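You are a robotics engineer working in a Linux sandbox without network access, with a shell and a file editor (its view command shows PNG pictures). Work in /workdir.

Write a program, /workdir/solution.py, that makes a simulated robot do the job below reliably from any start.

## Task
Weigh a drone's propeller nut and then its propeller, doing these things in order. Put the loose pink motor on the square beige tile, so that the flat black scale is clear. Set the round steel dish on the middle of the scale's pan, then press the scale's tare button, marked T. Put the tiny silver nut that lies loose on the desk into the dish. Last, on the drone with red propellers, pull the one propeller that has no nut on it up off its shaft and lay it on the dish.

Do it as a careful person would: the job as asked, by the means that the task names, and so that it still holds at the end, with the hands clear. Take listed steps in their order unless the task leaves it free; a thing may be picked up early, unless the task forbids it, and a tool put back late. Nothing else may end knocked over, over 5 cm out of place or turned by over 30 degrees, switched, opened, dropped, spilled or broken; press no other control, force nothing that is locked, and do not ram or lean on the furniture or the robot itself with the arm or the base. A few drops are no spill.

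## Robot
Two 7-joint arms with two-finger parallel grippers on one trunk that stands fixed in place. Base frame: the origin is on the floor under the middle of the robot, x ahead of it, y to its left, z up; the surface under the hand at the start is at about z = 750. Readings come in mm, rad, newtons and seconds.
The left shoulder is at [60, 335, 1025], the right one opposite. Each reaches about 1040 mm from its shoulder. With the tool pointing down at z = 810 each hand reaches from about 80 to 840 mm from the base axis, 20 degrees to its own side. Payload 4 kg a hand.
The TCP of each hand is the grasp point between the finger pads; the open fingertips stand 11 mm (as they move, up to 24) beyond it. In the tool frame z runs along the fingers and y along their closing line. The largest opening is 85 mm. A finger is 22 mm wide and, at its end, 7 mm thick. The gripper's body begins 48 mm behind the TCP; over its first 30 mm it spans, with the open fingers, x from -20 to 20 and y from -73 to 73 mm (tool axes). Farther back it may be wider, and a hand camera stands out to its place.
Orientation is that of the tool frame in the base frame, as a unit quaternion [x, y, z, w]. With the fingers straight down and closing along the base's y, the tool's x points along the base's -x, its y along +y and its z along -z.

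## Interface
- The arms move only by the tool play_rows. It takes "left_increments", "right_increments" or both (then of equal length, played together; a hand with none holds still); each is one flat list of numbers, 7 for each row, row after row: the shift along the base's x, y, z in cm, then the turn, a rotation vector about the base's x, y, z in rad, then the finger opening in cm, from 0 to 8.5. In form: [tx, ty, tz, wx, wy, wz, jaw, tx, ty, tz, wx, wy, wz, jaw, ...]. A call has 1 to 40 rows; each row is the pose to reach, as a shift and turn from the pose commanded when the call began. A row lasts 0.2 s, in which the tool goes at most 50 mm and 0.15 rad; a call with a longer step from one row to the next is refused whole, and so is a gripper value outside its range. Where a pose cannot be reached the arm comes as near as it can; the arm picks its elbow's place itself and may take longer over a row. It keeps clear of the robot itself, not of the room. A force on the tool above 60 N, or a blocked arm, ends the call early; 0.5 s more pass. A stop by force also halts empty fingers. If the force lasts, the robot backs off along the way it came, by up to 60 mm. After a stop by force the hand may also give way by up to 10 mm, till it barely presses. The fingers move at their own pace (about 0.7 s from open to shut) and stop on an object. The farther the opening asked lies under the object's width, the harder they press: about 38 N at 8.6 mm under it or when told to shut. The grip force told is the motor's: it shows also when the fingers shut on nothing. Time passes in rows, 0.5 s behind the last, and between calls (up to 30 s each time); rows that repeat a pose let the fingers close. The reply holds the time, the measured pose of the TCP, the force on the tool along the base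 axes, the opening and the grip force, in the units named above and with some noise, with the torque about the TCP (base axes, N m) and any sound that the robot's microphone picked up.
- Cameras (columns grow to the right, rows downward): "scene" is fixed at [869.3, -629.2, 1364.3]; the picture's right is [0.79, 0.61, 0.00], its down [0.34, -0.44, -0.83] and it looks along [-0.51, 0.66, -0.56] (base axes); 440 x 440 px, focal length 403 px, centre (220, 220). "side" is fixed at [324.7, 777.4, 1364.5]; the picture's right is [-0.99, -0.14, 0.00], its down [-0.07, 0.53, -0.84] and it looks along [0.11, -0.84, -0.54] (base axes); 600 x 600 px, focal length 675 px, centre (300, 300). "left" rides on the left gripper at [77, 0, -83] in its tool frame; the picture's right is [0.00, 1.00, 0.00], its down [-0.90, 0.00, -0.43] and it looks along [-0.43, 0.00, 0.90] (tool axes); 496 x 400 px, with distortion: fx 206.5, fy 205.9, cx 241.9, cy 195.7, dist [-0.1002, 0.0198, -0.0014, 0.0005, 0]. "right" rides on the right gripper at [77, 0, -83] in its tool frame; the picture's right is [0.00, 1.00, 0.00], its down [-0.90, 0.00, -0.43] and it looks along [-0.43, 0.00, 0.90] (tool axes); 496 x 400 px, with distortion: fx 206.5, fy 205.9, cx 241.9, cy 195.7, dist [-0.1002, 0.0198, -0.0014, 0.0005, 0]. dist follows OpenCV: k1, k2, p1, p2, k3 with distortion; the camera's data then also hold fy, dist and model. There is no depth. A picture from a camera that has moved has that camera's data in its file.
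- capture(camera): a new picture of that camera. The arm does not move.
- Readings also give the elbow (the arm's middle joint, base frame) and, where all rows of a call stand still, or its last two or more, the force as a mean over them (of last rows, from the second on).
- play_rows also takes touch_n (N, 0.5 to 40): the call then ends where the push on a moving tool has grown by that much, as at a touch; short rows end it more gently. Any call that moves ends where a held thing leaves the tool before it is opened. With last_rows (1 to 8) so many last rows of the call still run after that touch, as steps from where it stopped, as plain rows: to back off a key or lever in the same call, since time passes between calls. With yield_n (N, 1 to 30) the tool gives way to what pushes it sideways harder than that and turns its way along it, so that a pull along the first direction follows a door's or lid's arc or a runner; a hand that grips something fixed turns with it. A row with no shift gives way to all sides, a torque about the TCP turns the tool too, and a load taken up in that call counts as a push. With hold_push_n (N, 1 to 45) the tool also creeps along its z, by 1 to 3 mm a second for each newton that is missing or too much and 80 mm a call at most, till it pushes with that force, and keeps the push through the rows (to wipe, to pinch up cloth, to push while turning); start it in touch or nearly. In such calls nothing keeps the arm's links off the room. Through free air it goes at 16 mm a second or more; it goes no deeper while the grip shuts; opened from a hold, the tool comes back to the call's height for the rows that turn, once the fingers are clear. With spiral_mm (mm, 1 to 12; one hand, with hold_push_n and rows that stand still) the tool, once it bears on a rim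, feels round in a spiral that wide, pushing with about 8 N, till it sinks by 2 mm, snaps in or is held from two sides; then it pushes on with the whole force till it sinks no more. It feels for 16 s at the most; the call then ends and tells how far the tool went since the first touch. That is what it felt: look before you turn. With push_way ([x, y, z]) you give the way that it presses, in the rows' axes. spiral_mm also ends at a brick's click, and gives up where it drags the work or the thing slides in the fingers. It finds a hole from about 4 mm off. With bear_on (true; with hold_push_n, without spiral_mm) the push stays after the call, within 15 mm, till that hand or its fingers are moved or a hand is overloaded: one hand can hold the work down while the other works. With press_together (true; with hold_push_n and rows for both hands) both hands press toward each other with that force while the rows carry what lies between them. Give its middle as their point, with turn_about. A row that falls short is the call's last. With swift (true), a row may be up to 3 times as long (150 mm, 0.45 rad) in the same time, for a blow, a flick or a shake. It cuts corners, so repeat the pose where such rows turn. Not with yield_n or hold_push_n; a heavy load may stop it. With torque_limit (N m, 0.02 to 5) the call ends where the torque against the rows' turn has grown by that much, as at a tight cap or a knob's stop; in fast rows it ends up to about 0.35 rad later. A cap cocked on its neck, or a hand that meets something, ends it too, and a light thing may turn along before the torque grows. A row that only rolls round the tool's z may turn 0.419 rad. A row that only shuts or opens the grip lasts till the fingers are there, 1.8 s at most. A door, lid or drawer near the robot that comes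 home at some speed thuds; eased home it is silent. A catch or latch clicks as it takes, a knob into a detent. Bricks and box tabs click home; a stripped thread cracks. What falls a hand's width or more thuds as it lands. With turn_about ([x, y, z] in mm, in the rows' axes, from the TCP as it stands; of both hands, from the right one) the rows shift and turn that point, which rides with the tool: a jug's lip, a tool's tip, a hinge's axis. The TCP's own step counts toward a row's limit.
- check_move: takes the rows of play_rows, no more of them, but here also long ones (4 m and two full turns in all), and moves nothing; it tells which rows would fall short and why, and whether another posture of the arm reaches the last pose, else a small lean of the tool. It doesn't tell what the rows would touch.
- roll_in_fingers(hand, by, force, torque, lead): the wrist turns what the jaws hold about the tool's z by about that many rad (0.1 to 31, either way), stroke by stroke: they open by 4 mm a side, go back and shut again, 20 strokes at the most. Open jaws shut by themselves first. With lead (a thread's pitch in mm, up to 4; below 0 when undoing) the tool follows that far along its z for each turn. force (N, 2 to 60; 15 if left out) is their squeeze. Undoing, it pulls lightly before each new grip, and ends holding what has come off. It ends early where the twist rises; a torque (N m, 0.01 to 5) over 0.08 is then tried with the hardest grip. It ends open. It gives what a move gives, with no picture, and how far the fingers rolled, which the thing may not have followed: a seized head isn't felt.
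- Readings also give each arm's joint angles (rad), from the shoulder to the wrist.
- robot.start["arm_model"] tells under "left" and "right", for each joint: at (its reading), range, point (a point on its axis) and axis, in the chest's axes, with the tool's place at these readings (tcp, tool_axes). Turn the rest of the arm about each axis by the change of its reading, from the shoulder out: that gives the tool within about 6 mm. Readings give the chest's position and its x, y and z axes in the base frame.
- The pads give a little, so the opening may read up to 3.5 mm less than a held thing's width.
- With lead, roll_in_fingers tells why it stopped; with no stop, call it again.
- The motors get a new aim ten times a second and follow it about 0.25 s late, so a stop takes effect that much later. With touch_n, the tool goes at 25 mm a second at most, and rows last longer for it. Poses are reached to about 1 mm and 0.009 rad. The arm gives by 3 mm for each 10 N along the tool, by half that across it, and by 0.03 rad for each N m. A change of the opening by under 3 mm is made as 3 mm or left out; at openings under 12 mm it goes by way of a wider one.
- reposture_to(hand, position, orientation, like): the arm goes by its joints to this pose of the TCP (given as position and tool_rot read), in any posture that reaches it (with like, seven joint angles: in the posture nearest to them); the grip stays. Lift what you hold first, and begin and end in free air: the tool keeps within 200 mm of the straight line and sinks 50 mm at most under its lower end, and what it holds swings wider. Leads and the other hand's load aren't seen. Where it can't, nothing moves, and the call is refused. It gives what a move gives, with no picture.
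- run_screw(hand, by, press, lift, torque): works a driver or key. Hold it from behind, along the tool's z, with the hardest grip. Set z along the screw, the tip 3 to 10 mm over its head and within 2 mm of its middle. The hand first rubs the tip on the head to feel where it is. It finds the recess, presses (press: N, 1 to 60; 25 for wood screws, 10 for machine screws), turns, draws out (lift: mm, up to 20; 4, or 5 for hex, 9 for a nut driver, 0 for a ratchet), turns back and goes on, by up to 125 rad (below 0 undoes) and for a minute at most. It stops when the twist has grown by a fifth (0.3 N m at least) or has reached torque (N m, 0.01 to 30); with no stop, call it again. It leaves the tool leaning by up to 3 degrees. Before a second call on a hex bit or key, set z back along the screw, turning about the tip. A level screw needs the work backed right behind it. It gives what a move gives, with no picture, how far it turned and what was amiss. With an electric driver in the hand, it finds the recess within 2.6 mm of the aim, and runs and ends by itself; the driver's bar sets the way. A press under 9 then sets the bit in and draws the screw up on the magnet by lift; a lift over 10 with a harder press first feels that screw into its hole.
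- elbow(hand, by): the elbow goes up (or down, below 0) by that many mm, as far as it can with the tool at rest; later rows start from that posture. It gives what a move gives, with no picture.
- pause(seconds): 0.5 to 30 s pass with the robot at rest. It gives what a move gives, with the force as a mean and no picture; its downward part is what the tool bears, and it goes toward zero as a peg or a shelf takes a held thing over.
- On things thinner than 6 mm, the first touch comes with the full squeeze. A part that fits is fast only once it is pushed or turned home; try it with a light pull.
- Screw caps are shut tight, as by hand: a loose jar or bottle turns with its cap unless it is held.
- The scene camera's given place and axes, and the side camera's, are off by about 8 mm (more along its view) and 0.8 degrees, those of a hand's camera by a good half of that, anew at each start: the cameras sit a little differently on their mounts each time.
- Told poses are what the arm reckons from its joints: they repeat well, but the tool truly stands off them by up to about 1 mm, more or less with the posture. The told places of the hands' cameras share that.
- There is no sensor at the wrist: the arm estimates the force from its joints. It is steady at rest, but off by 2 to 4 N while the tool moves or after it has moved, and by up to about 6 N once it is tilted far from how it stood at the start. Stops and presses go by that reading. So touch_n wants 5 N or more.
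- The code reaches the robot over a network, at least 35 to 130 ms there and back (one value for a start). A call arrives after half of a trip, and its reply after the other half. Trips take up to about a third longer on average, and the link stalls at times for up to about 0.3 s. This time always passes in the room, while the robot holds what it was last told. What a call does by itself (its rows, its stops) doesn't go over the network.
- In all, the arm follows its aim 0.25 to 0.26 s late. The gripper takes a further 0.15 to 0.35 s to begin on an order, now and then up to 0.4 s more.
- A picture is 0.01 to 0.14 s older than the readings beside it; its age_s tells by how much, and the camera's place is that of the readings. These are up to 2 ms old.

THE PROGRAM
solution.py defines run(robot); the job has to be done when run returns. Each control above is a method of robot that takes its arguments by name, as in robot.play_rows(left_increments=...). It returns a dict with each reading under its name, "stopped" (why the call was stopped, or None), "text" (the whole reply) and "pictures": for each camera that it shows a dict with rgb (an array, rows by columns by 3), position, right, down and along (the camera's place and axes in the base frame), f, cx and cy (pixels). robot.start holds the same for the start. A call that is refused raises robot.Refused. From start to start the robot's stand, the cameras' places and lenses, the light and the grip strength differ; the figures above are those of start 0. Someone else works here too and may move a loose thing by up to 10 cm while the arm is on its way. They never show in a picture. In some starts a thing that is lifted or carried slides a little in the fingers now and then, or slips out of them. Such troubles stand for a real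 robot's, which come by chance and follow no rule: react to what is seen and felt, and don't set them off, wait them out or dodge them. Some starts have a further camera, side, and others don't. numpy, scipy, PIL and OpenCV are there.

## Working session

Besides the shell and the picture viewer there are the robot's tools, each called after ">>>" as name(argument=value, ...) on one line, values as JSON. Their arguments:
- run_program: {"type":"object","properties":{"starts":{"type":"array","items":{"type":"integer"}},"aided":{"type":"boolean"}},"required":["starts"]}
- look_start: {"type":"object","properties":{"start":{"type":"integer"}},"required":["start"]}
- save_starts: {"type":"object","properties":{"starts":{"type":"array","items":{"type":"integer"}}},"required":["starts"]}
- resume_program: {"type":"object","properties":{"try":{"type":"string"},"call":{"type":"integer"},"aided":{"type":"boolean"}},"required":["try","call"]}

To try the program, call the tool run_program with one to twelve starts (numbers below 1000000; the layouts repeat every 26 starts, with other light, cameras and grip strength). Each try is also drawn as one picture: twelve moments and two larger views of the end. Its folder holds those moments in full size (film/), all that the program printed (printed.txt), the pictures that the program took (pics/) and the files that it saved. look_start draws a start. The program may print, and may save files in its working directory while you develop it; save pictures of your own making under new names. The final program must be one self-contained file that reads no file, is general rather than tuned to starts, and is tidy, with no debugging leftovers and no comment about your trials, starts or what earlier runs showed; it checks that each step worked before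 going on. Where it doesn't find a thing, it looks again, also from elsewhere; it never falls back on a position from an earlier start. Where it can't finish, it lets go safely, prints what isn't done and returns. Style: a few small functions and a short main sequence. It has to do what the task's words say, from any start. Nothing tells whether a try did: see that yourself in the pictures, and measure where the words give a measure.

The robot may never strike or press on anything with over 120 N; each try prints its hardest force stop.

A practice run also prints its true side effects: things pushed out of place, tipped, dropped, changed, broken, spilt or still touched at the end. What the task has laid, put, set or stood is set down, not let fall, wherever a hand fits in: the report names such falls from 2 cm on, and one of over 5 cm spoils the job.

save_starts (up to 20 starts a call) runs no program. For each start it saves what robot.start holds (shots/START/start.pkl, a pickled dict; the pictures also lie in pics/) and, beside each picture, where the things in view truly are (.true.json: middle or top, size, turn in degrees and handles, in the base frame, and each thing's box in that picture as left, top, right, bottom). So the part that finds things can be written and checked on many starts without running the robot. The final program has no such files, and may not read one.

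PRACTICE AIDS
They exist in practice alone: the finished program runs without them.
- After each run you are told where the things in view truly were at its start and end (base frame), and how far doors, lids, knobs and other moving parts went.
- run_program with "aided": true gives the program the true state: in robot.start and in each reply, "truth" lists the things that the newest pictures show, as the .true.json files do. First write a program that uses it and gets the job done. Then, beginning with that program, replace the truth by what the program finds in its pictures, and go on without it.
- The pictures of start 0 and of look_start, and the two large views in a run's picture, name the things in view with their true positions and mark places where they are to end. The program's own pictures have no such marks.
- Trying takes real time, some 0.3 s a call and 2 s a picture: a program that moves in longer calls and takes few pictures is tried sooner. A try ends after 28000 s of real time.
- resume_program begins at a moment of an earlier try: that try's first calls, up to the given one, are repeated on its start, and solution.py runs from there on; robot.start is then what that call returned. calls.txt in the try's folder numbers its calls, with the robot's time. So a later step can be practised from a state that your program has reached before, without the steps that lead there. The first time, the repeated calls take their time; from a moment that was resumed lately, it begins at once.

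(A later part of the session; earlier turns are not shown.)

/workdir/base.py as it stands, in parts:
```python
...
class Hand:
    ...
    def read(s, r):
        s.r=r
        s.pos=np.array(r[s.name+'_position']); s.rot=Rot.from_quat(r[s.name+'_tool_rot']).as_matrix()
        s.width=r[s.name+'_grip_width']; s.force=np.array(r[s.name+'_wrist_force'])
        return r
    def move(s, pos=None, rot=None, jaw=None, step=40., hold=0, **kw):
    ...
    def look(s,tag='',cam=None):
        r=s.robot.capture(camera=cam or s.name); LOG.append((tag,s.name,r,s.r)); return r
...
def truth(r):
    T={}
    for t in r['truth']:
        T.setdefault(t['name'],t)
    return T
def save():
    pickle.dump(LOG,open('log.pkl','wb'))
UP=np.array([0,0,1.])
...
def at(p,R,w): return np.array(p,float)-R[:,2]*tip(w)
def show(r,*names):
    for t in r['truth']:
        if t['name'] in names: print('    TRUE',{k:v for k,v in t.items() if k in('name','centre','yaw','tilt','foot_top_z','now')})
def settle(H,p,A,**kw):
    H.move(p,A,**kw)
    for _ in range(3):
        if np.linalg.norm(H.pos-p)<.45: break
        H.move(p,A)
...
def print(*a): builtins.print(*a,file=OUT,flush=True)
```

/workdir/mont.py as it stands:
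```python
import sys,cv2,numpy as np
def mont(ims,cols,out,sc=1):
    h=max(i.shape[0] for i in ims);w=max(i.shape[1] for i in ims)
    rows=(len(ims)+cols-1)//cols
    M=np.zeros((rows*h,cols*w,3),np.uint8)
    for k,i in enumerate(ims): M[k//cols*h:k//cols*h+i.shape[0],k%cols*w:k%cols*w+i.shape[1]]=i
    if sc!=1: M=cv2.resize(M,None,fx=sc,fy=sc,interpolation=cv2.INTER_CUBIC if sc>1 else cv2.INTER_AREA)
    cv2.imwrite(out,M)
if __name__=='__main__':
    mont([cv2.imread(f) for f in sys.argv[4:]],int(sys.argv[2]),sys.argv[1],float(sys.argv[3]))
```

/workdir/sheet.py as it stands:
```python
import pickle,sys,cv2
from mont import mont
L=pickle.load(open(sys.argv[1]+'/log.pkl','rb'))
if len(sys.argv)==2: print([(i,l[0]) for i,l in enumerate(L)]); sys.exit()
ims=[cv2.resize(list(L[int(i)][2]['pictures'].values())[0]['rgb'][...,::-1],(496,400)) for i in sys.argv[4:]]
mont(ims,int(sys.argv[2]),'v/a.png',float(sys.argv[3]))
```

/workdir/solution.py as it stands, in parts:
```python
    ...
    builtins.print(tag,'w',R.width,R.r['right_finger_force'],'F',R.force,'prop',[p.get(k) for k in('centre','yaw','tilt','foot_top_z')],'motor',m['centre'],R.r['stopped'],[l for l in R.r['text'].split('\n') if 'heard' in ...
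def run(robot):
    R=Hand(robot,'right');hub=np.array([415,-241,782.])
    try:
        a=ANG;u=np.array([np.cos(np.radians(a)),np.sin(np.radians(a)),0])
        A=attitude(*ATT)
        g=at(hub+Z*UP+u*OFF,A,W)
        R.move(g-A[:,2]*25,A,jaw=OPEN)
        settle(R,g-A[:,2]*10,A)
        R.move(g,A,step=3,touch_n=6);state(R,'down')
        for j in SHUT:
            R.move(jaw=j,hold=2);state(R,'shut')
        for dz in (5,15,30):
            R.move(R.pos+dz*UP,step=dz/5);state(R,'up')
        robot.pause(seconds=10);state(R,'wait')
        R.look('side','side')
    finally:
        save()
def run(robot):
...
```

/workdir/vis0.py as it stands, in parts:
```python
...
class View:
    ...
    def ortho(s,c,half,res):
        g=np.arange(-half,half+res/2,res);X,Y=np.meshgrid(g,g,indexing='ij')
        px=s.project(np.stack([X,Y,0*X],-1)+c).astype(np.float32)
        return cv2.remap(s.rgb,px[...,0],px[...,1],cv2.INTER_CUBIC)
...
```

>>> resume_program(try="runs/005_start1", call=66, aided=true)

```text
start 1: the program ran to its end; ended at 220 s after 167 calls; force stops 0; side effects: none; picture: runs/007_start1/film.png
truly, at the start (base frame, mm): spare 2306 motor middle [440.0, 50.0, 774.0], turned -90.0 degrees; ceramic charging tile top [800.0, -10.0, 756.0], turned -90.0 degrees; parts dish middle [430.0, 240.0, 762.0], turned -90.0 degrees; kitchen scale pan top [448.0, 50.0, 768.0], turned -90.0 degrees; kitchen scale tare button middle [344.0, -5.0, 769.0], slid to -0.0 (shut 0.0, open 2.0); propeller nut middle [460.0, -100.0, 754.0], turned -90.0 degrees; nut dish top [430.0, 240.0, 757.0], turned -90.0 degrees; red drone nose starboard motor middle [415.0, -241.0, 776.0], turned to 0.0 degrees (shut 0.0, open 360.0); red drone nose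 strap tab middle [476.0, -303.0, 796.0], turned to -0.0 degrees (shut 0.0, open 70.0); propeller nut middle [547.0, -263.0, 794.0], turned -90.0 degrees; red tail starboard propeller middle [544.0, -251.0, 786.0], turned -90.0 degrees; red nose starboard propeller middle [408.0, -250.0, 786.0], turned -90.0 degrees; red drone nose battery strap middle [472.0, -328.0, 790.0], slid to -0.0 (shut -3.0, open 3.0); red drone power socket middle [565.0, -351.0, 807.0], turned to 8.0 degrees (shut -15.0, open 45.0); red drone tail starboard motor middle [547.0, -263.0, 776.0], turned to -0.3 degrees (shut 0.0, open 360.0); tied strap bundle middle [531.0, -203.0, 770.0], turned -88.0 degrees
truly, at the end (base frame, mm): spare 2306 motor middle [791.0, -10.0, 762.0], turned -90.0 degrees; ceramic charging tile top [800.0, -10.0, 756.0], turned -90.0 degrees; parts dish middle [449.0, 52.0, 780.0], turned -91.0 degrees; kitchen scale pan top [448.0, 50.0, 768.0], turned -90.0 degrees; kitchen scale tare button middle [344.0, -5.0, 769.0], slid to -0.0 (shut 0.0, open 2.0); propeller nut middle [448.0, 51.0, 779.0], turned -90.0 degrees; nut dish top [449.0, 52.0, 775.0], turned -91.0 degrees; red drone nose starboard motor middle [431.0, -239.0, 776.0], turned to 15.8 degrees (shut 0.0, open 360.0); red nose starboard propeller middle [422.0, -247.0, 786.0], turned -99.0 degrees; red drone nose strap tab middle [482.0, -309.0, 796.0], turned to -0.0 degrees (shut 0.0, open 70.0); red drone nose battery strap middle [474.0, -333.0, 790.0], slid to -0.0 (shut -3.0, open 3.0); red-propeller drone middle [467.0, -346.0, 777.0], turned -108.0 degrees; tied strap bundle middle [530.0, -203.0, 770.0], turned -89.0 degrees; propeller nut middle [558.0, -280.0, 793.0], turned -98.0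 degrees; red tail starboard propeller middle [557.0, -267.0, 786.0], turned -98.0 degrees; red drone tail starboard motor middle [558.0, -280.0, 776.0], turned to -0.2 degrees (shut 0.0, open 360.0)
truly, parts that move: kitchen scale tare button slides from 0 (shut) to 2 (open) mm: -0 at the start, -0 to -0 on the way, -0 at the end; red drone nose starboard motor turns from 0 (shut) to 360 (open) degrees: 0 at the start, -8.4 to 17.7 on the way, 15.8 at the end; red drone nose strap tab turns from 0 (shut) to 70 (open) degrees: -0 at the start, -0 to -0 on the way, -0 at the end; red drone nose battery strap slides from -3 (shut) to 3 (open) mm: -0 at the start, -0 to -0 on the way, -0 at the end; red drone power socket turns from -15 (shut) to 45 (open) degrees: 8 at the start, 8 to 8 on the way, 8 at the end; red drone tail starboard motor turns from 0 (shut) to 360 (open) degrees: -0.3 at the start, -0.3 to 3.4 on the way, -0.2 at the end
11 1.5 0 [-0.17 -0.05 -0.01] [ 415. -241.  782.] w 12.8 16.2 F [ 0.5 -0.3 -0.9] prop [[408.0, -249.0, 786.0], -95.0, 1, [781.0, 791.0]] motor [416.0, -241.0, 776.0] None []
12 1.5 0 [-0.75  0.53  0.19] [ 416. -241.  782.] w 12.8 16.1 F [-2.   0.2  0.6] prop [[408.0, -249.0, 786.0], -98.0, 1, [781.0, 791.0]] motor [416.0, -241.0, 776.0] None []
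9 1.5 0 [ 0.05 -0.15 -0.11] [ 416. -241.  782.] w 13.4 15.8 F [-0.7  1.8 -1.8] prop [[407.0, -249.0, 785.0], -105.0, 3, [779.0, 792.0]] motor [416.0, -242.0, 776.0] None []
8 1.5 0 [-0.07  0.14 -0.41] [ 416. -242.  782.] w 13.4 19.2 F [ 1.6 -0.3 -1.1] prop [[409.0, -250.0, 785.0], -101.0, 2, [779.0, 792.0]] motor [418.0, -242.0, 776.0] None []
7 1.5 0 [ 0.28 -0.26  0.19] [ 418. -242.  782.] w 13.4 26.0 F [ 1.5 -1.3  0. ] prop [[411.0, -250.0, 786.0], -103.0, 2, [779.0, 793.0]] motor [420.0, -243.0, 776.0] None []
9 3.5 0 [ 0.08 -0.54  0.19] [ 420. -243.  782.] w 13.1 26.1 F [ 0.8 -0.7 -0.6] prop [[410.0, -249.0, 786.0], -113.0, 3, [779.0, 793.0]] motor [420.0, -243.0, 776.0] None []
9 5 0 [-0.29  0.04  0.09] [ 420. -243.  782.] w 6.4 0.1 F [-2.1  0.   0.3] prop [[409.0, -247.0, 784.0], -121.0, 1, [779.0, 788.0]] motor [420.0, -243.0, 774.0] None []
9 1.5 8 [-0.1   0.25 -0.11] [ 421. -243.  782.] w 13.4 18.7 F [-0.7  0.1 -1.4] prop [[411.0, -249.0, 786.0], -113.0, 2, [779.0, 792.0]] motor [421.0, -243.0, 776.0] None ['heard: pop']
9 1.5 -8 [ 0.76 -0.66  0.09] [ 422. -243.  782.] w 13.4 25.9 F [-0.4  0.5  1.7] prop [[410.0, -248.0, 786.0], -122.0, 2, [779.0, 792.0]] motor [421.0, -244.0, 776.0] None []
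5 1.5 0 [ 0.1  -0.19 -0.01] [ 421. -244.  782.] w 4.8 14.5 F [-1.3  0.   6.1] prop [[410.0, -249.0, 782.0], -114.0, 1, [778.0, 787.0]] motor [420.0, -244.0, 772.0] None []
6 4 -12 [-0.08 -0.16  0.09] [ 425. -241.  782.] w 6.4 0.5 F [-0.5 -0.9 -0.7] prop [[414.0, -247.0, 783.0], -107.0, 1, [778.0, 788.0]] motor [423.0, -241.0, 773.0] None []
6 4 12 [-0.33  0.11  0.19] [ 428. -238.  782.] w 13.4 25.6 F [-1.1  0.7  1.4] prop [[422.0, -247.0, 785.0], -97.0, 4, [776.0, 794.0]] motor [430.0, -238.0, 775.0] None []
9 0 0 [ 0.01  0.07 -0.11] [ 430. -239.  782.] w 13.4 25.9 F [-0.6 -0.3 -1. ] prop [[422.0, -247.0, 786.0], -97.0, 1, [780.0, 791.0]] motor [431.0, -239.0, 776.0] None []
```

```bash
cd /workdir; python3 sheet.py runs/005_start1 3 1 16 18 19 22 11 14; python3 - <<'E'
s=open('runs/005_start1/solution.py').read()
s=s[s.index('def run(robot)'):s.index("        for off in")]
s=s.replace(";L.look('side','side')","").replace(";R.look('side','side')","")
s+='''        g=at(hub+.5*UP+u*10,A,12)
        settle(R,g+12*UP,A,jaw=22);R.move(g,A,step=3,touch_n=6)
        R.move(jaw=4,hold=2);P='red nose starboard propeller';show(R.look('prop held'),P)
        R.move(R.pos+30*UP,step=5);show(R.look('prop held'),P)
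        R.move(at(pan+40*UP+u*10,A,12),A);show(R.look('prop held'),P)
        R.move(at(pan+24*UP+u*10,A,12),A,step=2,touch_n=5);show(R.look('prop held'),P)
        R.move(at(pan+16*UP+u*10,A,12),A,step=1,touch_n=5);show(R.look('prop held'),P,'parts dish')
        R.move(jaw=22,hold=2);R.move(R.pos+80*UP,step=15);show(R.look('prop put'),P,'parts dish')
    finally:
        save()
'''
s=s.replace("L.move(at(btn+60*UP,A,0),A);L.look('tare')","L.move(at(btn+60*UP,A,0),A);L.look('tare')\n        for k in range(3): robot.pause(seconds=.5);L.look('tare')")
s=s.replace("T=truth(robot.start)","T=truth(robot.start);T['propeller nut']=min([t for t in robot.start['truth'] if t['name']=='propeller nut'],key=lambda t:t['centre'][2])")
open('solution.py','w').write(open('base.py').read()+s)
E
```

```text
(no output)
```

View /workdir/v/a.png

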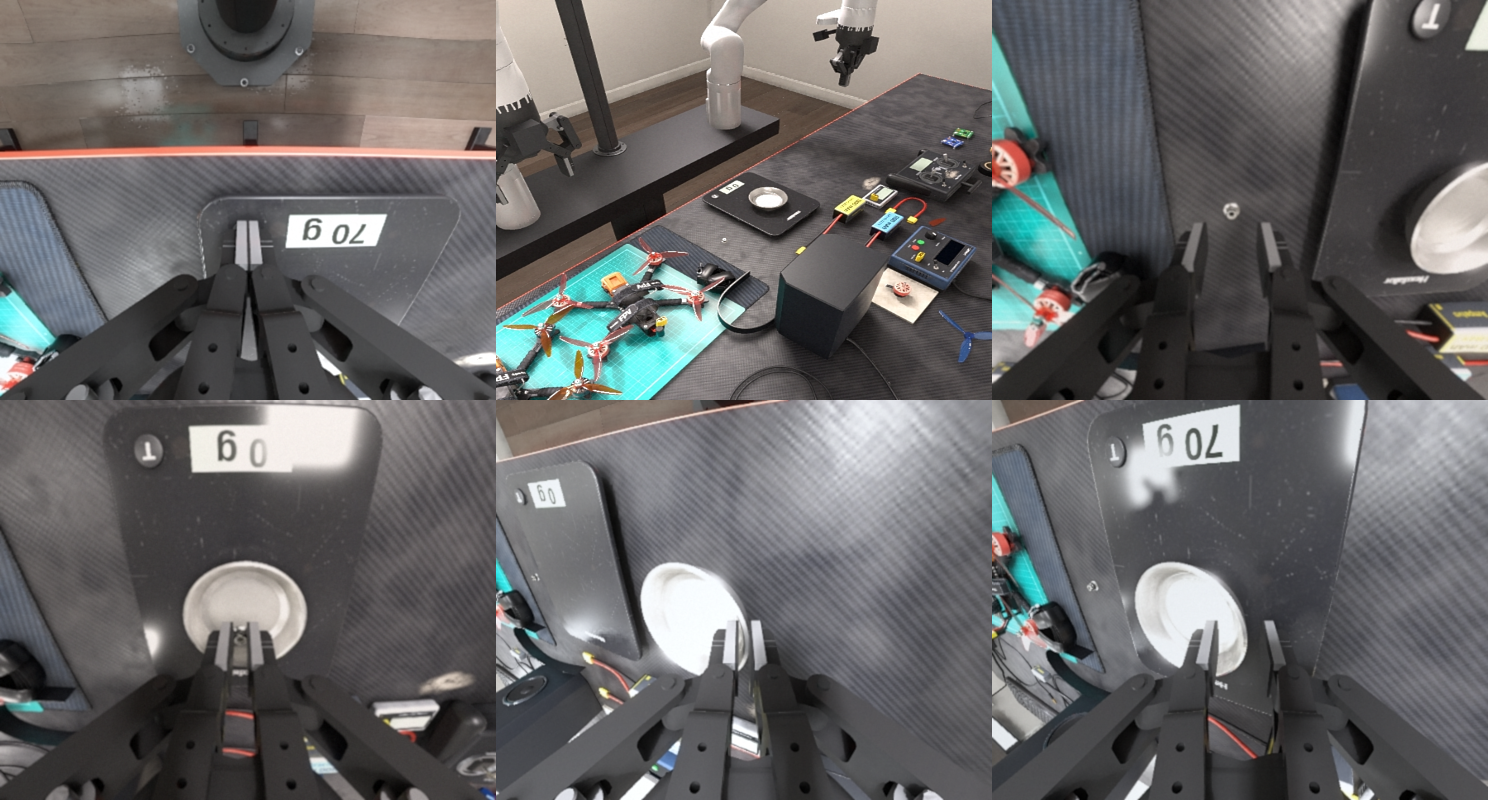

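>>> run_program(starts=[2,3,4,5,6,7], aided=true)

```text
start 2: the program ran to its end; ended at 98 s after 82 calls; force stops 0; side effects: none; picture: runs/008_start2/film.png
truly, at the start (base frame, mm): spare 2306 motor middle [390.0, 100.0, 774.0], turned -90.0 degrees; ceramic charging tile top [750.0, 40.0, 756.0], turned -90.0 degrees; parts dish middle [380.0, 290.0, 762.0], turned -90.0 degrees; kitchen scale pan top [398.0, 100.0, 768.0], turned -90.0 degrees; kitchen scale tare button middle [294.0, 45.0, 769.0], slid to -0.0 (shut 0.0, open 2.0); propeller nut middle [410.0, -50.0, 754.0], turned -90.0 degrees; nut dish top [380.0, 290.0, 757.0], turned -90.0 degrees; red drone nose starboard motor middle [365.0, -191.0, 776.0], turned to 0.0 degrees (shut 0.0, open 360.0); propeller nut middle [497.0, -213.0, 794.0], turned -90.0 degrees; red tail starboard propeller middle [494.0, -201.0, 786.0], turned -90.0 degrees; red drone tail starboard motor middle [497.0, -213.0, 776.0], turned to -0.3 degrees (shut 0.0, open 360.0); red drone power socket middle [515.0, -301.0, 807.0], turned to 8.0 degrees (shut -15.0, open 45.0); tied strap bundle middle [481.0, -153.0, 770.0], turned -88.0 degrees; red drone nose strap tab middle [427.0, -253.0, 796.0], turned to -0.0 degrees (shut 0.0, open 70.0); second speaker middle [678.0, -100.0, 837.0], turned -86.0 degrees; neck strap middle [580.0, -140.0, 763.0], its own corners [[589.0, -11.0, 751.0], [520.0, -99.0, 753.0], [520.0, -99.0, 774.0], [592.0, -11.0, 772.0]], 36% lying open
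truly, at the end (base frame, mm): spare 2306 motor middle [741.0, 39.0, 762.0], turned -88.0 degrees; ceramic charging tile top [750.0, 40.0, 756.0], turned -90.0 degrees; parts dish middle [398.0, 102.0, 780.0], turned -90.0 degrees; kitchen scale pan top [398.0, 100.0, 768.0], turned -90.0 degrees; kitchen scale tare button middle [294.0, 45.0, 769.0], slid to -0.0 (shut 0.0, open 2.0); propeller nut middle [397.0, 101.0, 779.0], turned -90.0 degrees; nut dish top [398.0, 102.0, 775.0], turned -90.0 degrees; red drone nose starboard motor middle [366.0, -191.0, 776.0], turned to -4.9 degrees (shut 0.0, open 360.0); red nose starboard propeller middle [391.0, 91.0, 793.0], turned -96.0 degrees; kitchen scale middle [380.0, 100.0, 759.0], turned -90.0 degrees; yellow battery black lead middle [543.0, 99.0, 758.0]; yellow battery red lead middle [551.0, 99.0, 762.0]; yellow battery middle [545.0, 200.0, 768.0], turned -90.0 degrees; yellow battery plug middle [549.0, 24.0, 754.0], turned -180.0 degrees; blue battery black lead middle [633.0, 98.0, 758.0]; blue battery red lead middle [641.0, 99.0, 761.0]
truly, parts that move: kitchen scale tare button slides from 0 (shut) to 2 (open) mm: -0 at the start, -0 to 1.6 on the way, -0 at the end; red drone nose starboard motor turns from 0 (shut) to 360 (open) degrees: 0 at the start, -4.9 to 0 on the way, -4.9 at the end; red drone tail starboard motor turns from 0 (shut) to 360 (open) degrees: -0.3 at the start, -0.3 to 0.8 on the way, 0.4 at the end; red drone power socket turns from -15 (shut) to 45 (open) degrees: 8 at the start, 8 to 8 on the way, 8 at the end; red drone nose strap tab turns from 0 (shut) to 70 (open) degrees: -0 at the start, -0 to -0 on the way, -0 at the end; spare 2306 motor bell turns from 0 (shut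) to 360 (open) degrees: 0 at the start, -1.2 to 0 on the way, -0.8 at the end; charger stop button slides from 0 (shut) to 2 (open) mm: -0 at the start, -0 to -0 on the way, -0 at the end; charger power switch turns from -20 (shut) to 20 (open) degrees: -20 at the start, -20 to -20 on the way, -20 at the end

start 3: the program ran to its end; ended at 103 s after 82 calls; force stops 0; side effects: none; picture: runs/008_start3/film.png
truly, at the start (base frame, mm): spare 2306 motor middle [390.0, 50.0, 774.0], turned -90.0 degrees; ceramic charging tile top [750.0, -10.0, 756.0], turned -90.0 degrees; parts dish middle [380.0, 240.0, 762.0], turned -90.0 degrees; kitchen scale pan top [398.0, 50.0, 768.0], turned -90.0 degrees; kitchen scale tare button middle [294.0, -5.0, 769.0], slid to -0.0 (shut 0.0, open 2.0); propeller nut middle [410.0, -100.0, 754.0], turned -90.0 degrees; nut dish top [380.0, 240.0, 757.0], turned -90.0 degrees; red drone nose starboard motor middle [365.0, -241.0, 776.0], turned to 0.0 degrees (shut 0.0, open 360.0); yellow battery middle [545.0, 150.0, 768.0], turned -90.0 degrees; battery checker middle [565.0, 250.0, 766.0], turned 0.0 degrees; red nose starboard propeller middle [358.0, -250.0, 786.0], turned -90.0 degrees; red drone nose strap tab middle [427.0, -303.0, 796.0], turned to -0.0 degrees (shut 0.0, open 70.0); propeller nut middle [497.0, -263.0, 794.0], turned -90.0 degrees; blue battery middle [635.0, 150.0, 766.0], turned -90.0 degrees; charge lead plug middle [612.0, 214.0, 754.0], turned -180.0 degrees; radio pitch stick middle [626.0, 364.0, 814.0], turned to -0.0 degrees (shut -25.0, open 25.0)
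truly, at the end (base frame, mm): spare 2306 motor middle [462.0, 22.0, 774.0], turned -91.0 degrees; ceramic charging tile top [750.0, -10.0, 756.0], turned -90.0 degrees; parts dish middle [397.0, 52.0, 780.0], turned -90.0 degrees; kitchen scale pan top [398.0, 50.0, 768.0], turned -90.0 degrees; kitchen scale tare button middle [294.0, -5.0, 769.0], slid to -0.0 (shut 0.0, open 2.0); propeller nut middle [399.0, 51.0, 779.0], turned -90.0 degrees; nut dish top [397.0, 52.0, 775.0], turned -90.0 degrees; red drone nose starboard motor middle [366.0, -241.0, 776.0], turned to -0.3 degrees (shut 0.0, open 360.0); red nose starboard propeller middle [391.0, 42.0, 793.0], turned -92.0 degrees; kitchen scale middle [380.0, 50.0, 759.0], turned -90.0 degrees; spare 2306 motor bell middle [470.0, 22.0, 787.0], turned to 0.0 degrees (shut 0.0, open 360.0); yellow battery black lead middle [543.0, 49.0, 758.0]; yellow battery red lead middle [551.0, 49.0, 762.0]; yellow battery middle [545.0, 150.0, 768.0], turned -90.0 degrees; yellow battery plug middle [549.0, -26.0, 754.0], turned -180.0 degrees; blue battery black lead middle [633.0, 49.0, 758.0]
truly, parts that move: kitchen scale tare button slides from 0 (shut) to 2 (open) mm: -0 at the start, -0 to 1.5 on the way, -0 at the end; red drone nose starboard motor turns from 0 (shut) to 360 (open) degrees: 0 at the start, -1.3 to 0 on the way, -0.3 at the end; red drone nose strap tab turns from 0 (shut) to 70 (open) degrees: -0 at the start, -0 to -0 on the way, -0 at the end; radio pitch stick turns from -25 (shut) to 25 (open) degrees: -0 at the start, -0 to -0 on the way, -0 at the end; red drone tail strap tab turns from 0 (shut) to 70 (open) degrees: -0 at the start, -0 to -0 on the way, -0 at the end; red drone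 tail battery strap slides from -3 (shut) to 3 (open) mm: -0 at the start, -0 to -0 on the way, -0 at the end; red drone nose battery strap slides from -3 (shut) to 3 (open) mm: -0 at the start, -0 to -0 on the way, -0 at the end; red drone power socket turns from -15 (shut) to 45 (open) degrees: 8 at the start, 8 to 8 on the way, 8 at the end

start 4: the program ran to its end; ended at 90 s after 84 calls; force stops 0; side effects: none; picture: runs/008_start4/film.png
truly, at the start (base frame, mm): spare 2306 motor middle [440.0, 50.0, 774.0], turned -90.0 degrees; ceramic charging tile top [800.0, -10.0, 756.0], turned -90.0 degrees; parts dish middle [430.0, 240.0, 762.0], turned -90.0 degrees; kitchen scale pan top [448.0, 50.0, 768.0], turned -90.0 degrees; kitchen scale tare button middle [344.0, -5.0, 769.0], slid to -0.0 (shut 0.0, open 2.0); propeller nut middle [460.0, -100.0, 754.0], turned -90.0 degrees; nut dish top [430.0, 240.0, 757.0], turned -90.0 degrees; red drone nose starboard motor middle [415.0, -241.0, 776.0], turned to 0.0 degrees (shut 0.0, open 360.0); red drone nose strap tab middle [476.0, -303.0, 796.0], turned to -0.0 degrees (shut 0.0, open 70.0); spare 2306 motor bell middle [448.0, 50.0, 787.0], turned to 0.0 degrees (shut 0.0, open 360.0); red drone nose battery strap middle [472.0, -328.0, 790.0], slid to -0.0 (shut -3.0, open 3.0); propeller nut middle [547.0, -263.0, 794.0], turned -90.0 degrees; red drone power socket middle [565.0, -351.0, 807.0], turned to 8.0 degrees (shut -15.0, open 45.0); red nose starboard propeller middle [408.0, -250.0, 786.0], turned -90.0 degrees; red drone tail battery strap middle [511.0, -360.0, 792.0], slid to -0.0 (shut -3.0, open 3.0); red tail starboard propeller middle [544.0, -251.0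, 786.0], turned -90.0 degrees
truly, at the end (base frame, mm): spare 2306 motor middle [793.0, -10.0, 762.0], turned -90.0 degrees; ceramic charging tile top [800.0, -10.0, 756.0], turned -90.0 degrees; parts dish middle [448.0, 51.0, 780.0], turned -90.0 degrees; kitchen scale pan top [448.0, 50.0, 768.0], turned -90.0 degrees; kitchen scale tare button middle [344.0, -5.0, 769.0], slid to -0.0 (shut 0.0, open 2.0); propeller nut middle [447.0, 50.0, 779.0], turned -91.0 degrees; nut dish top [448.0, 51.0, 775.0], turned -90.0 degrees; red drone nose starboard motor middle [416.0, -241.0, 776.0], turned to -3.5 degrees (shut 0.0, open 360.0); red nose starboard propeller middle [442.0, 42.0, 793.0], turned -94.0 degrees; kitchen scale middle [430.0, 50.0, 759.0], turned -90.0 degrees; yellow battery black lead middle [593.0, 49.0, 758.0]; yellow battery red lead middle [601.0, 49.0, 762.0]; yellow battery middle [595.0, 150.0, 768.0], turned -90.0 degrees; yellow battery plug middle [599.0, -26.0, 754.0], turned -180.0 degrees; blue battery black lead middle [683.0, 48.0, 758.0]; blue battery red lead middle [691.0, 49.0, 761.0]
truly, parts that move: kitchen scale tare button slides from 0 (shut) to 2 (open) mm: -0 at the start, -0 to 1.5 on the way, -0 at the end; red drone nose starboard motor turns from 0 (shut) to 360 (open) degrees: 0 at the start, -3.5 to 0 on the way, -3.5 at the end; red drone nose strap tab turns from 0 (shut) to 70 (open) degrees: -0 at the start, -0 to -0 on the way, -0 at the end; spare 2306 motor bell turns from 0 (shut) to 360 (open) degrees: 0 at the start, 0 to 0.7 on the way, 0.7 at the end; red drone nose battery strap slides from -3 (shut) to 3 (open) mm: -0 at the start, -0 to -0 on the way, -0 at the end; red drone power socket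 turns from -15 (shut) to 45 (open) degrees: 8 at the start, 8 to 8 on the way, 8 at the end; red drone tail battery strap slides from -3 (shut) to 3 (open) mm: -0 at the start, -0 to -0 on the way, -0 at the end; red drone tail strap tab turns from 0 (shut) to 70 (open) degrees: -0 at the start, -0 to -0 on the way, -0 at the end

start 5: the program ran to its end; ended at 97 s after 85 calls; force stops 0; side effects: none; picture: runs/008_start5/film.png
truly, at the start (base frame, mm): spare 2306 motor middle [390.0, 100.0, 774.0], turned -90.0 degrees; ceramic charging tile top [750.0, 40.0, 756.0], turned -90.0 degrees; parts dish middle [380.0, 290.0, 762.0], turned -90.0 degrees; kitchen scale pan top [398.0, 100.0, 768.0], turned -90.0 degrees; kitchen scale tare button middle [294.0, 45.0, 769.0], slid to -0.0 (shut 0.0, open 2.0); propeller nut middle [410.0, -50.0, 754.0], turned -90.0 degrees; nut dish top [380.0, 290.0, 757.0], turned -90.0 degrees; red drone nose starboard motor middle [365.0, -191.0, 776.0], turned to 0.0 degrees (shut 0.0, open 360.0); red drone power socket middle [515.0, -301.0, 807.0], turned to 8.0 degrees (shut -15.0, open 45.0); propeller nut middle [497.0, -213.0, 794.0], turned -90.0 degrees; red tail starboard propeller middle [494.0, -201.0, 786.0], turned -90.0 degrees; red drone power wires middle [504.0, -306.0, 788.0], turned to -0.0 degrees (shut -10.0, open 10.0); red drone tail starboard motor middle [497.0, -213.0, 776.0], turned to -0.3 degrees (shut 0.0, open 360.0); red drone nose strap tab middle [427.0, -253.0, 796.0], turned to -0.0 degrees (shut 0.0, open 70.0); red drone tail battery strap middle [461.0, -310.0, 792.0], slid to -0.0 (shut -3.0, open 3.0); red drone tail strap tab middle [457.0, -335.0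, 797.0], turned to -0.0 degrees (shut 0.0, open 70.0)
truly, at the end (base frame, mm): spare 2306 motor middle [740.0, 41.0, 762.0], turned -90.0 degrees; ceramic charging tile top [750.0, 40.0, 756.0], turned -90.0 degrees; parts dish middle [398.0, 102.0, 780.0], turned -90.0 degrees; kitchen scale pan top [398.0, 100.0, 768.0], turned -90.0 degrees; kitchen scale tare button middle [294.0, 45.0, 769.0], slid to -0.0 (shut 0.0, open 2.0); propeller nut middle [399.0, 100.0, 779.0], turned -90.0 degrees; nut dish top [398.0, 102.0, 775.0], turned -90.0 degrees; red drone nose starboard motor middle [366.0, -191.0, 776.0], turned to 2.0 degrees (shut 0.0, open 360.0); red nose starboard propeller middle [392.0, 91.0, 793.0], turned -90.0 degrees; kitchen scale middle [380.0, 100.0, 759.0], turned -90.0 degrees; yellow battery black lead middle [543.0, 99.0, 758.0]; yellow battery red lead middle [551.0, 99.0, 762.0]; yellow battery middle [545.0, 200.0, 768.0], turned -90.0 degrees; yellow battery plug middle [549.0, 24.0, 754.0], turned -180.0 degrees; blue battery black lead middle [633.0, 99.0, 758.0]; blue battery red lead middle [641.0, 99.0, 761.0]
truly, parts that move: kitchen scale tare button slides from 0 (shut) to 2 (open) mm: -0 at the start, -0 to 1.5 on the way, -0 at the end; red drone nose starboard motor turns from 0 (shut) to 360 (open) degrees: 0 at the start, 0 to 2 on the way, 2 at the end; red drone power socket turns from -15 (shut) to 45 (open) degrees: 8 at the start, 8 to 8 on the way, 8 at the end; red drone power wires turns from -10 (shut) to 10 (open) degrees: -0 at the start, -0 to -0 on the way, -0 at the end; red drone tail starboard motor turns from 0 (shut) to 360 (open) degrees: -0.3 at the start, -0.3 to 0.4 on the way, 0.4 at the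 end; red drone nose strap tab turns from 0 (shut) to 70 (open) degrees: -0 at the start, -0 to -0 on the way, -0 at the end; red drone tail battery strap slides from -3 (shut) to 3 (open) mm: -0 at the start, -0 to -0 on the way, -0 at the end; red drone tail strap tab turns from 0 (shut) to 70 (open) degrees: -0 at the start, -0 to -0 on the way, -0 at the end

start 6: the program ran to its end; ended at 103 s after 82 calls; force stops 0; side effects: none; picture: runs/008_start6/film.png
truly, at the start (base frame, mm): spare 2306 motor middle [390.0, 50.0, 774.0], turned -90.0 degrees; ceramic charging tile top [750.0, -10.0, 756.0], turned -90.0 degrees; parts dish middle [380.0, 240.0, 762.0], turned -90.0 degrees; kitchen scale pan top [398.0, 50.0, 768.0], turned -90.0 degrees; kitchen scale tare button middle [294.0, -5.0, 769.0], slid to -0.0 (shut 0.0, open 2.0); propeller nut middle [410.0, -100.0, 754.0], turned -90.0 degrees; nut dish top [380.0, 240.0, 757.0], turned -90.0 degrees; red drone nose starboard motor middle [365.0, -241.0, 776.0], turned to 0.0 degrees (shut 0.0, open 360.0); red drone power socket middle [515.0, -351.0, 807.0], turned to 8.0 degrees (shut -15.0, open 45.0); red drone power wires middle [504.0, -356.0, 788.0], turned to -0.0 degrees (shut -10.0, open 10.0); red drone tail battery strap middle [461.0, -360.0, 792.0], slid to -0.0 (shut -3.0, open 3.0); red drone tail strap tab middle [457.0, -385.0, 797.0], turned to -0.0 degrees (shut 0.0, open 70.0); propeller nut middle [497.0, -263.0, 794.0], turned -90.0 degrees; red tail starboard propeller middle [494.0, -251.0, 786.0], turned -90.0 degrees; red drone nose strap tab middle [426.0, -303.0, 796.0], turned to -0.0 degrees (shut 0.0, open 70.0); red drone nose battery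 strap middle [422.0, -328.0, 790.0], slid to -0.0 (shut -3.0, open 3.0)
truly, at the end (base frame, mm): spare 2306 motor middle [743.0, -10.0, 762.0], turned -89.0 degrees; ceramic charging tile top [750.0, -10.0, 756.0], turned -90.0 degrees; parts dish middle [399.0, 52.0, 780.0], turned -89.0 degrees; kitchen scale pan top [398.0, 50.0, 768.0], turned -90.0 degrees; kitchen scale tare button middle [294.0, -5.0, 769.0], slid to -0.0 (shut 0.0, open 2.0); propeller nut middle [399.0, 49.0, 779.0], turned -90.0 degrees; nut dish top [399.0, 52.0, 775.0], turned -89.0 degrees; red drone nose starboard motor middle [366.0, -241.0, 776.0], turned to -0.6 degrees (shut 0.0, open 360.0); red nose starboard propeller middle [392.0, 40.0, 794.0], turned -91.0 degrees; kitchen scale middle [380.0, 50.0, 759.0], turned -90.0 degrees; yellow battery black lead middle [543.0, 49.0, 758.0]; yellow battery red lead middle [551.0, 49.0, 762.0]; yellow battery middle [545.0, 150.0, 768.0], turned -90.0 degrees; yellow battery plug middle [549.0, -26.0, 754.0], turned -180.0 degrees; blue battery black lead middle [633.0, 48.0, 758.0]; blue battery red lead middle [641.0, 49.0, 761.0]
truly, parts that move: kitchen scale tare button slides from 0 (shut) to 2 (open) mm: -0 at the start, -0 to 1.6 on the way, -0 at the end; red drone nose starboard motor turns from 0 (shut) to 360 (open) degrees: 0 at the start, -0.6 to 0 on the way, -0.6 at the end; red drone power socket turns from -15 (shut) to 45 (open) degrees: 8 at the start, 8 to 8 on the way, 8 at the end; red drone power wires turns from -10 (shut) to 10 (open) degrees: -0 at the start, -0 to -0 on the way, -0 at the end; red drone tail battery strap slides from -3 (shut) to 3 (open) mm: -0 at the start, -0 to -0 on the way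, -0 at the end; red drone tail strap tab turns from 0 (shut) to 70 (open) degrees: -0 at the start, -0 to -0 on the way, -0 at the end; red drone nose strap tab turns from 0 (shut) to 70 (open) degrees: -0 at the start, -0 to -0 on the way, -0 at the end; red drone nose battery strap slides from -3 (shut) to 3 (open) mm: -0 at the start, -0 to -0 on the way, -0 at the end

start 7: the program ran to its end; ended at 96 s after 85 calls; force stops 0; side effects: none; picture: runs/008_start7/film.png
truly, at the start (base frame, mm): spare 2306 motor middle [440.0, 50.0, 774.0], turned -90.0 degrees; ceramic charging tile top [800.0, -10.0, 756.0], turned -90.0 degrees; parts dish middle [430.0, 240.0, 762.0], turned -90.0 degrees; kitchen scale pan top [448.0, 50.0, 768.0], turned -90.0 degrees; kitchen scale tare button middle [344.0, -5.0, 769.0], slid to -0.0 (shut 0.0, open 2.0); propeller nut middle [460.0, -100.0, 754.0], turned -90.0 degrees; nut dish top [430.0, 240.0, 757.0], turned -90.0 degrees; red drone nose starboard motor middle [415.0, -241.0, 776.0], turned to 0.0 degrees (shut 0.0, open 360.0); yellow battery middle [595.0, 150.0, 768.0], turned -90.0 degrees; spare 2306 motor bell middle [448.0, 50.0, 787.0], turned to 0.0 degrees (shut 0.0, open 360.0); battery checker middle [615.0, 250.0, 766.0], turned 0.0 degrees; propeller nut middle [547.0, -263.0, 794.0], turned -90.0 degrees; kitchen scale middle [430.0, 50.0, 759.0], turned -90.0 degrees; charge lead plug middle [662.0, 214.0, 754.0], turned 180.0 degrees; red drone nose strap tab middle [476.0, -303.0, 796.0], turned to -0.0 degrees (shut 0.0, open 70.0); red tail starboard propeller middle [544.0, -251.0, 786.0], turned -90.0 degrees
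truly, at the end (base frame, mm): spare 2306 motor middle [792.0, -10.0, 762.0], turned -90.0 degrees; ceramic charging tile top [800.0, -10.0, 756.0], turned -90.0 degrees; parts dish middle [447.0, 52.0, 780.0], turned -85.0 degrees; kitchen scale pan top [448.0, 50.0, 768.0], turned -90.0 degrees; kitchen scale tare button middle [344.0, -5.0, 769.0], slid to -0.0 (shut 0.0, open 2.0); propeller nut middle [447.0, 50.0, 779.0], turned -90.0 degrees; nut dish top [447.0, 52.0, 775.0], turned -85.0 degrees; red drone nose starboard motor middle [416.0, -241.0, 776.0], turned to -5.0 degrees (shut 0.0, open 360.0); kitchen scale middle [430.0, 50.0, 759.0], turned -90.0 degrees; yellow battery black lead middle [593.0, 49.0, 758.0]; yellow battery red lead middle [601.0, 49.0, 762.0]; red nose starboard propeller middle [575.0, -52.0, 754.0], turned -44.0 degrees; yellow battery middle [595.0, 150.0, 768.0], turned -90.0 degrees; yellow battery plug middle [599.0, -26.0, 754.0], turned -180.0 degrees; blue battery black lead middle [683.0, 48.0, 758.0]; blue battery red lead middle [691.0, 49.0, 761.0]
truly, parts that move: kitchen scale tare button slides from 0 (shut) to 2 (open) mm: -0 at the start, -0 to 1.5 on the way, -0 at the end; red drone nose starboard motor turns from 0 (shut) to 360 (open) degrees: 0 at the start, -5 to 0 on the way, -5 at the end; spare 2306 motor bell turns from 0 (shut) to 360 (open) degrees: 0 at the start, 0 to 0.4 on the way, 0.3 at the end; red drone nose strap tab turns from 0 (shut) to 70 (open) degrees: -0 at the start, -0 to -0 on the way, -0 at the end; charger stop button slides from 0 (shut) to 2 (open) mm: -0 at the start, -0 to -0 on the way, -0 at the end; charger power switch turns from -20 (shut) to 20 (open) degrees: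 -20 at the start, -20 to -20 on the way, -20 at the end; charger start button slides from 0 (shut) to 2 (open) mm: -0 at the start, -0 to -0 on the way, -0 at the end; radio pitch stick turns from -25 (shut) to 25 (open) degrees: -0 at the start, -0 to -0 on the way, -0 at the end
```

```bash
cd /workdir; f(){ sed -E 's/err \[[^]]*\]//; s/; the commanded pose.*//' | tr -s ' ' | cut -c1-230; }; head -8 runs/008_start3/out.txt | f; echo; tail -20 runs/008_start7/out.txt | f; echo; grep -A1 -E "TRUE" runs/008_start7/out.txt | grep TRUE | head -16 | f; tail -11 runs/008_start6/out.txt | f; python3 sheet.py runs/008_start7
```

```text
right t 1.6 to [ 400. -380. 1080.] w 85.3 0.2 F [ 0.9 0.4 -0.2] None []
left t 6.9 to [387.64 53.77 908.74] w 55.1 0.1 F [0.9 1.2 0.1] None []
left t 8.0 to [387.64 53.77 838.74] w 55.1 0.0 F [-0.4 2.2 0.4] None []
left t 9.4 to [387.64 53.77 797.74] w 55.1 0.0 F [1. 1.6 1.5] None []
left t 11.2 to [388.1 53.4 797.9] w 20.4 0.0 F [1. 1. 1.6] None []
 TRUE {'name': 'spare 2306 motor', 'centre': [460.0, 21.0, 774.0], 'yaw': -91.0, 'tilt': 0, 'foot_top_z': [768.0, 780.0]}
left t 12.6 to [387.64 53.77 833.74] w 20.4 0.0 F [ 0.1 -0.7 0.8] None []
 TRUE {'name': 'spare 2306 motor', 'centre': [460.0, 21.0, 774.0], 'yaw': -91.0, 'tilt': 0, 'foot_top_z': [768.0, 780.0]}

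right t 78.5 to [ 405.22 -238.92 818.69] w 21.9 0.1 F [-0.6 -0.3 2.5] None []
right t 79.2 to [ 405.22 -238.92 818.69] w 21.9 0.0 F [-1. -0.3 2.4] None []
right t 80.0 to [ 405.22 -238.92 818.69] w 21.9 0.1 F [0. 0. 1.6] None []
right t 80.8 to [ 405.22 -238.92 818.69] w 21.9 0.0 F [0.1 0.3 2. ] None []
right t 82.1 to [ 405.22 -238.92 806.69] w 21.9 0.1 F [0. 0.6 2.2] None []
right t 83.7 to [ 405.6 -238.4 806.9] w 13.5 31.7 F [-0.2 0.6 2.1] None []
 TRUE {'name': 'red nose starboard propeller', 'centre': [409.0, -249.0, 786.0], 'yaw': -93.0, 'tilt': 1, 'foot_top_z': [781.0, 791.0]}
right t 85.5 to [ 405.6 -238.4 837. ] w 13.5 31.4 F [-0.8 0.4 0.6] None ['heard: pop']
 TRUE {'name': 'red nose starboard propeller', 'centre': [409.0, -250.0, 816.0], 'yaw': -93.0, 'tilt': 1, 'foot_top_z': [811.0, 821.0]}
right t 87.7 to [438.22 52.08 832.19] w 3.9 0.0 F [-0.1 0.5 -0.1] stopped in row 8 (right hand): the held thing left the tool
 TRUE {'name': 'red nose starboard propeller', 'centre': [575.0, -52.0, 754.0], 'yaw': -44.0, 'tilt': 0, 'foot_top_z': [750.0, 758.0]}
right t 89.9 to [438.22 52.08 816.19] w 3.9 0.0 F [0. 1. 0.3] None []
 TRUE {'name': 'red nose starboard propeller', 'centre': [575.0, -52.0, 754.0], 'yaw': -44.0, 'tilt': 0, 'foot_top_z': [750.0, 758.0]}
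right t 92.2 to [438.22 52.08 808.19] w 3.9 0.1 F [0.1 1.3 0.3] None []
 TRUE {'name': 'parts dish', 'centre': [447.0, 52.0, 780.0], 'yaw': -85.0, 'tilt': 0, 'foot_top_z': [768.0, 792.0]}
 TRUE {'name': 'red nose starboard propeller', 'centre': [575.0, -52.0, 754.0], 'yaw': -44.0, 'tilt': 0, 'foot_top_z': [750.0, 758.0]}
right t 93.8 to [438.1 52.1 808.6] w 21.9 0.1 F [-0.6 1.1 0.7] None []
right t 95.5 to [438. 52.1 888.5] w 21.9 0.0 F [-0.4 0.1 1.2] None []
 TRUE {'name': 'parts dish', 'centre': [447.0, 52.0, 780.0], 'yaw': -85.0, 'tilt': 0, 'foot_top_z': [768.0, 792.0]}
 TRUE {'name': 'red nose starboard propeller', 'centre': [575.0, -52.0, 754.0], 'yaw': -44.0, 'tilt': 0, 'foot_top_z': [750.0, 758.0]}

 TRUE {'name': 'spare 2306 motor', 'centre': [440.0, 50.0, 774.0], 'yaw': -90.0, 'tilt': 0, 'foot_top_z': [768.0, 780.0]}
 TRUE {'name': 'spare 2306 motor', 'centre': [440.0, 50.0, 811.0], 'yaw': -90.0, 'tilt': 0, 'foot_top_z': [805.0, 817.0]}
 TRUE {'name': 'spare 2306 motor', 'centre': [791.0, -10.0, 810.0], 'yaw': -90.0, 'tilt': 0, 'foot_top_z': [804.0, 816.0]}
 TRUE {'name': 'spare 2306 motor', 'centre': [792.0, -10.0, 762.0], 'yaw': -90.0, 'tilt': 0, 'foot_top_z': [756.0, 768.0]}
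 TRUE {'name': 'spare 2306 motor', 'centre': [792.0, -10.0, 762.0], 'yaw': -90.0, 'tilt': 0, 'foot_top_z': [756.0, 768.0]}
 TRUE {'name': 'parts dish', 'centre': [430.0, 240.0, 762.0], 'yaw': -90.0, 'tilt': 0, 'foot_top_z': [750.0, 774.0]}
 TRUE {'name': 'parts dish', 'centre': [430.0, 243.0, 762.0], 'yaw': -89.0, 'tilt': 1, 'foot_top_z': [750.0, 775.0]}
 TRUE {'name': 'parts dish', 'centre': [431.0, 245.0, 785.0], 'yaw': -89.0, 'tilt': 15, 'foot_top_z': [762.0, 808.0]}
 TRUE {'name': 'parts dish', 'centre': [447.0, 53.0, 790.0], 'yaw': -85.0, 'tilt': 4, 'foot_top_z': [774.0, 805.0]}
 TRUE {'name': 'parts dish', 'centre': [447.0, 52.0, 780.0], 'yaw': -85.0, 'tilt': 0, 'foot_top_z': [768.0, 792.0]}
 TRUE {'name': 'parts dish', 'centre': [447.0, 52.0, 780.0], 'yaw': -85.0, 'tilt': 0, 'foot_top_z': [768.0, 792.0]}
 TRUE {'name': 'kitchen scale tare button', 'centre': [344.0, -5.0, 768.0], 'now': 1.5}
 TRUE {'name': 'propeller nut', 'centre': [460.0, -100.0, 754.0], 'yaw': -90.0, 'tilt': 0, 'foot_top_z': [750.0, 757.0]}
 TRUE {'name': 'propeller nut', 'centre': [547.0, -263.0, 794.0], 'yaw': -90.0, 'tilt': 0, 'foot_top_z': [790.0, 797.0]}
 TRUE {'name': 'propeller nut', 'centre': [459.0, -100.0, 809.0], 'yaw': -89.0, 'tilt': 0, 'foot_top_z': [805.0, 813.0]}
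 TRUE {'name': 'propeller nut', 'centre': [547.0, -263.0, 794.0], 'yaw': -90.0, 'tilt': 0, 'foot_top_z': [790.0, 797.0]}
right t 93.6 to [388.22 52.08 832.19] w 13.6 26.5 F [-0.4 2.1 1.3] None []
 TRUE {'name': 'red nose starboard propeller', 'centre': [392.0, 39.0, 813.0], 'yaw': -91.0, 'tilt': 2, 'foot_top_z': [807.0, 818.0]}
right t 96.2 to [388.22 52.08 816.19] w 13.6 26.3 F [-0.7 1.3 1.6] None []
 TRUE {'name': 'red nose starboard propeller', 'centre': [391.0, 40.0, 795.0], 'yaw': -91.0, 'tilt': 2, 'foot_top_z': [789.0, 801.0]}
right t 98.5 to [388.22 52.08 808.19] w 13.6 26.4 F [-0.7 1. 2.6] stopped in row 8 (right hand): the force on the tool changed by as much as was asked
 TRUE {'name': 'parts dish', 'centre': [399.0, 52.0, 780.0], 'yaw': -90.0, 'tilt': 0, 'foot_top_z': [768.0, 792.0]}
 TRUE {'name': 'red nose starboard propeller', 'centre': [392.0, 40.0, 794.0], 'yaw': -91.0, 'tilt': 0, 'foot_top_z': [789.0, 798.0]}
right t 101.1 to [388.5 52.2 814.2] w 22.0 0.0 F [-1.6 0.8 1.4] None []
right t 102.9 to [387.8 52. 894.2] w 22.0 0.0 F [-1.2 0.4 -0.2] None []
 TRUE {'name': 'parts dish', 'centre': [399.0, 52.0, 780.0], 'yaw': -89.0, 'tilt': 0, 'foot_top_z': [768.0, 792.0]}
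 TRUE {'name': 'red nose starboard propeller', 'centre': [392.0, 40.0, 794.0], 'yaw': -91.0, 'tilt': 0, 'foot_top_z': [789.0, 798.0]}
[(0, 'motor'), (1, 'motor held'), (2, 'motor held'), (3, 'motor held'), (4, 'motor put'), (5, 'motor put'), (6, 'dish'), (7, 'dish'), (8, 'dish held'), (9, 'dish held'), (10, 'dish held'), (11, 'dish put'), (12, 'tare'), (13, 'tare'), (14, 'tare'), (15, 'tare'), (16, 'tare'), (17, 'tare'), (18, 'nut'), (19, 'nut held'), (20, 'nut held'), (21, 'nut held'), (22, 'nut put'), (23, 'nut put'), (24, 'prop held'), (25, 'prop held'), (26, 'prop held'), (27, 'prop held'), (28, 'prop held'), (29, 'prop put')]
```

```bash
cd /workdir; cat > t4.py <<'E'
from vis0 import *
L=pickle.load(open('runs/008_start3/log.pkl','rb'))
print([t['centre'] for t in L[0][2]['truth'] if t['name']=='spare 2306 motor'])
L=pickle.load(open('runs/004_start0/log.pkl','rb'));X=pickle.load(open('X.pkl','rb'))
V=lambda i:View(L[i],X[L[i][1]])
ims=[V(8).ortho([398,50,768],125,.5),V(23).ortho([430,-300,786],150,.6)]
for im in ims:
    for k in range(10,501,20): cv2.circle(im,(k,250),1,(0,255,0));cv2.circle(im,(250,k),1,(0,255,0))
for s,i in ((2,29),(3,29),(4,23),(6,23),(7,9),(7,15),(7,16)):
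    l=pickle.load(open(f'runs/008_start{s}/log.pkl','rb'))[i];ims.append(View(l).rgb)
mont([i[...,::-1] for i in ims],3,'v/a.png',.9)
E
python3 t4.py
```

```text
[[432.0, 33.0, 774.0]]
```

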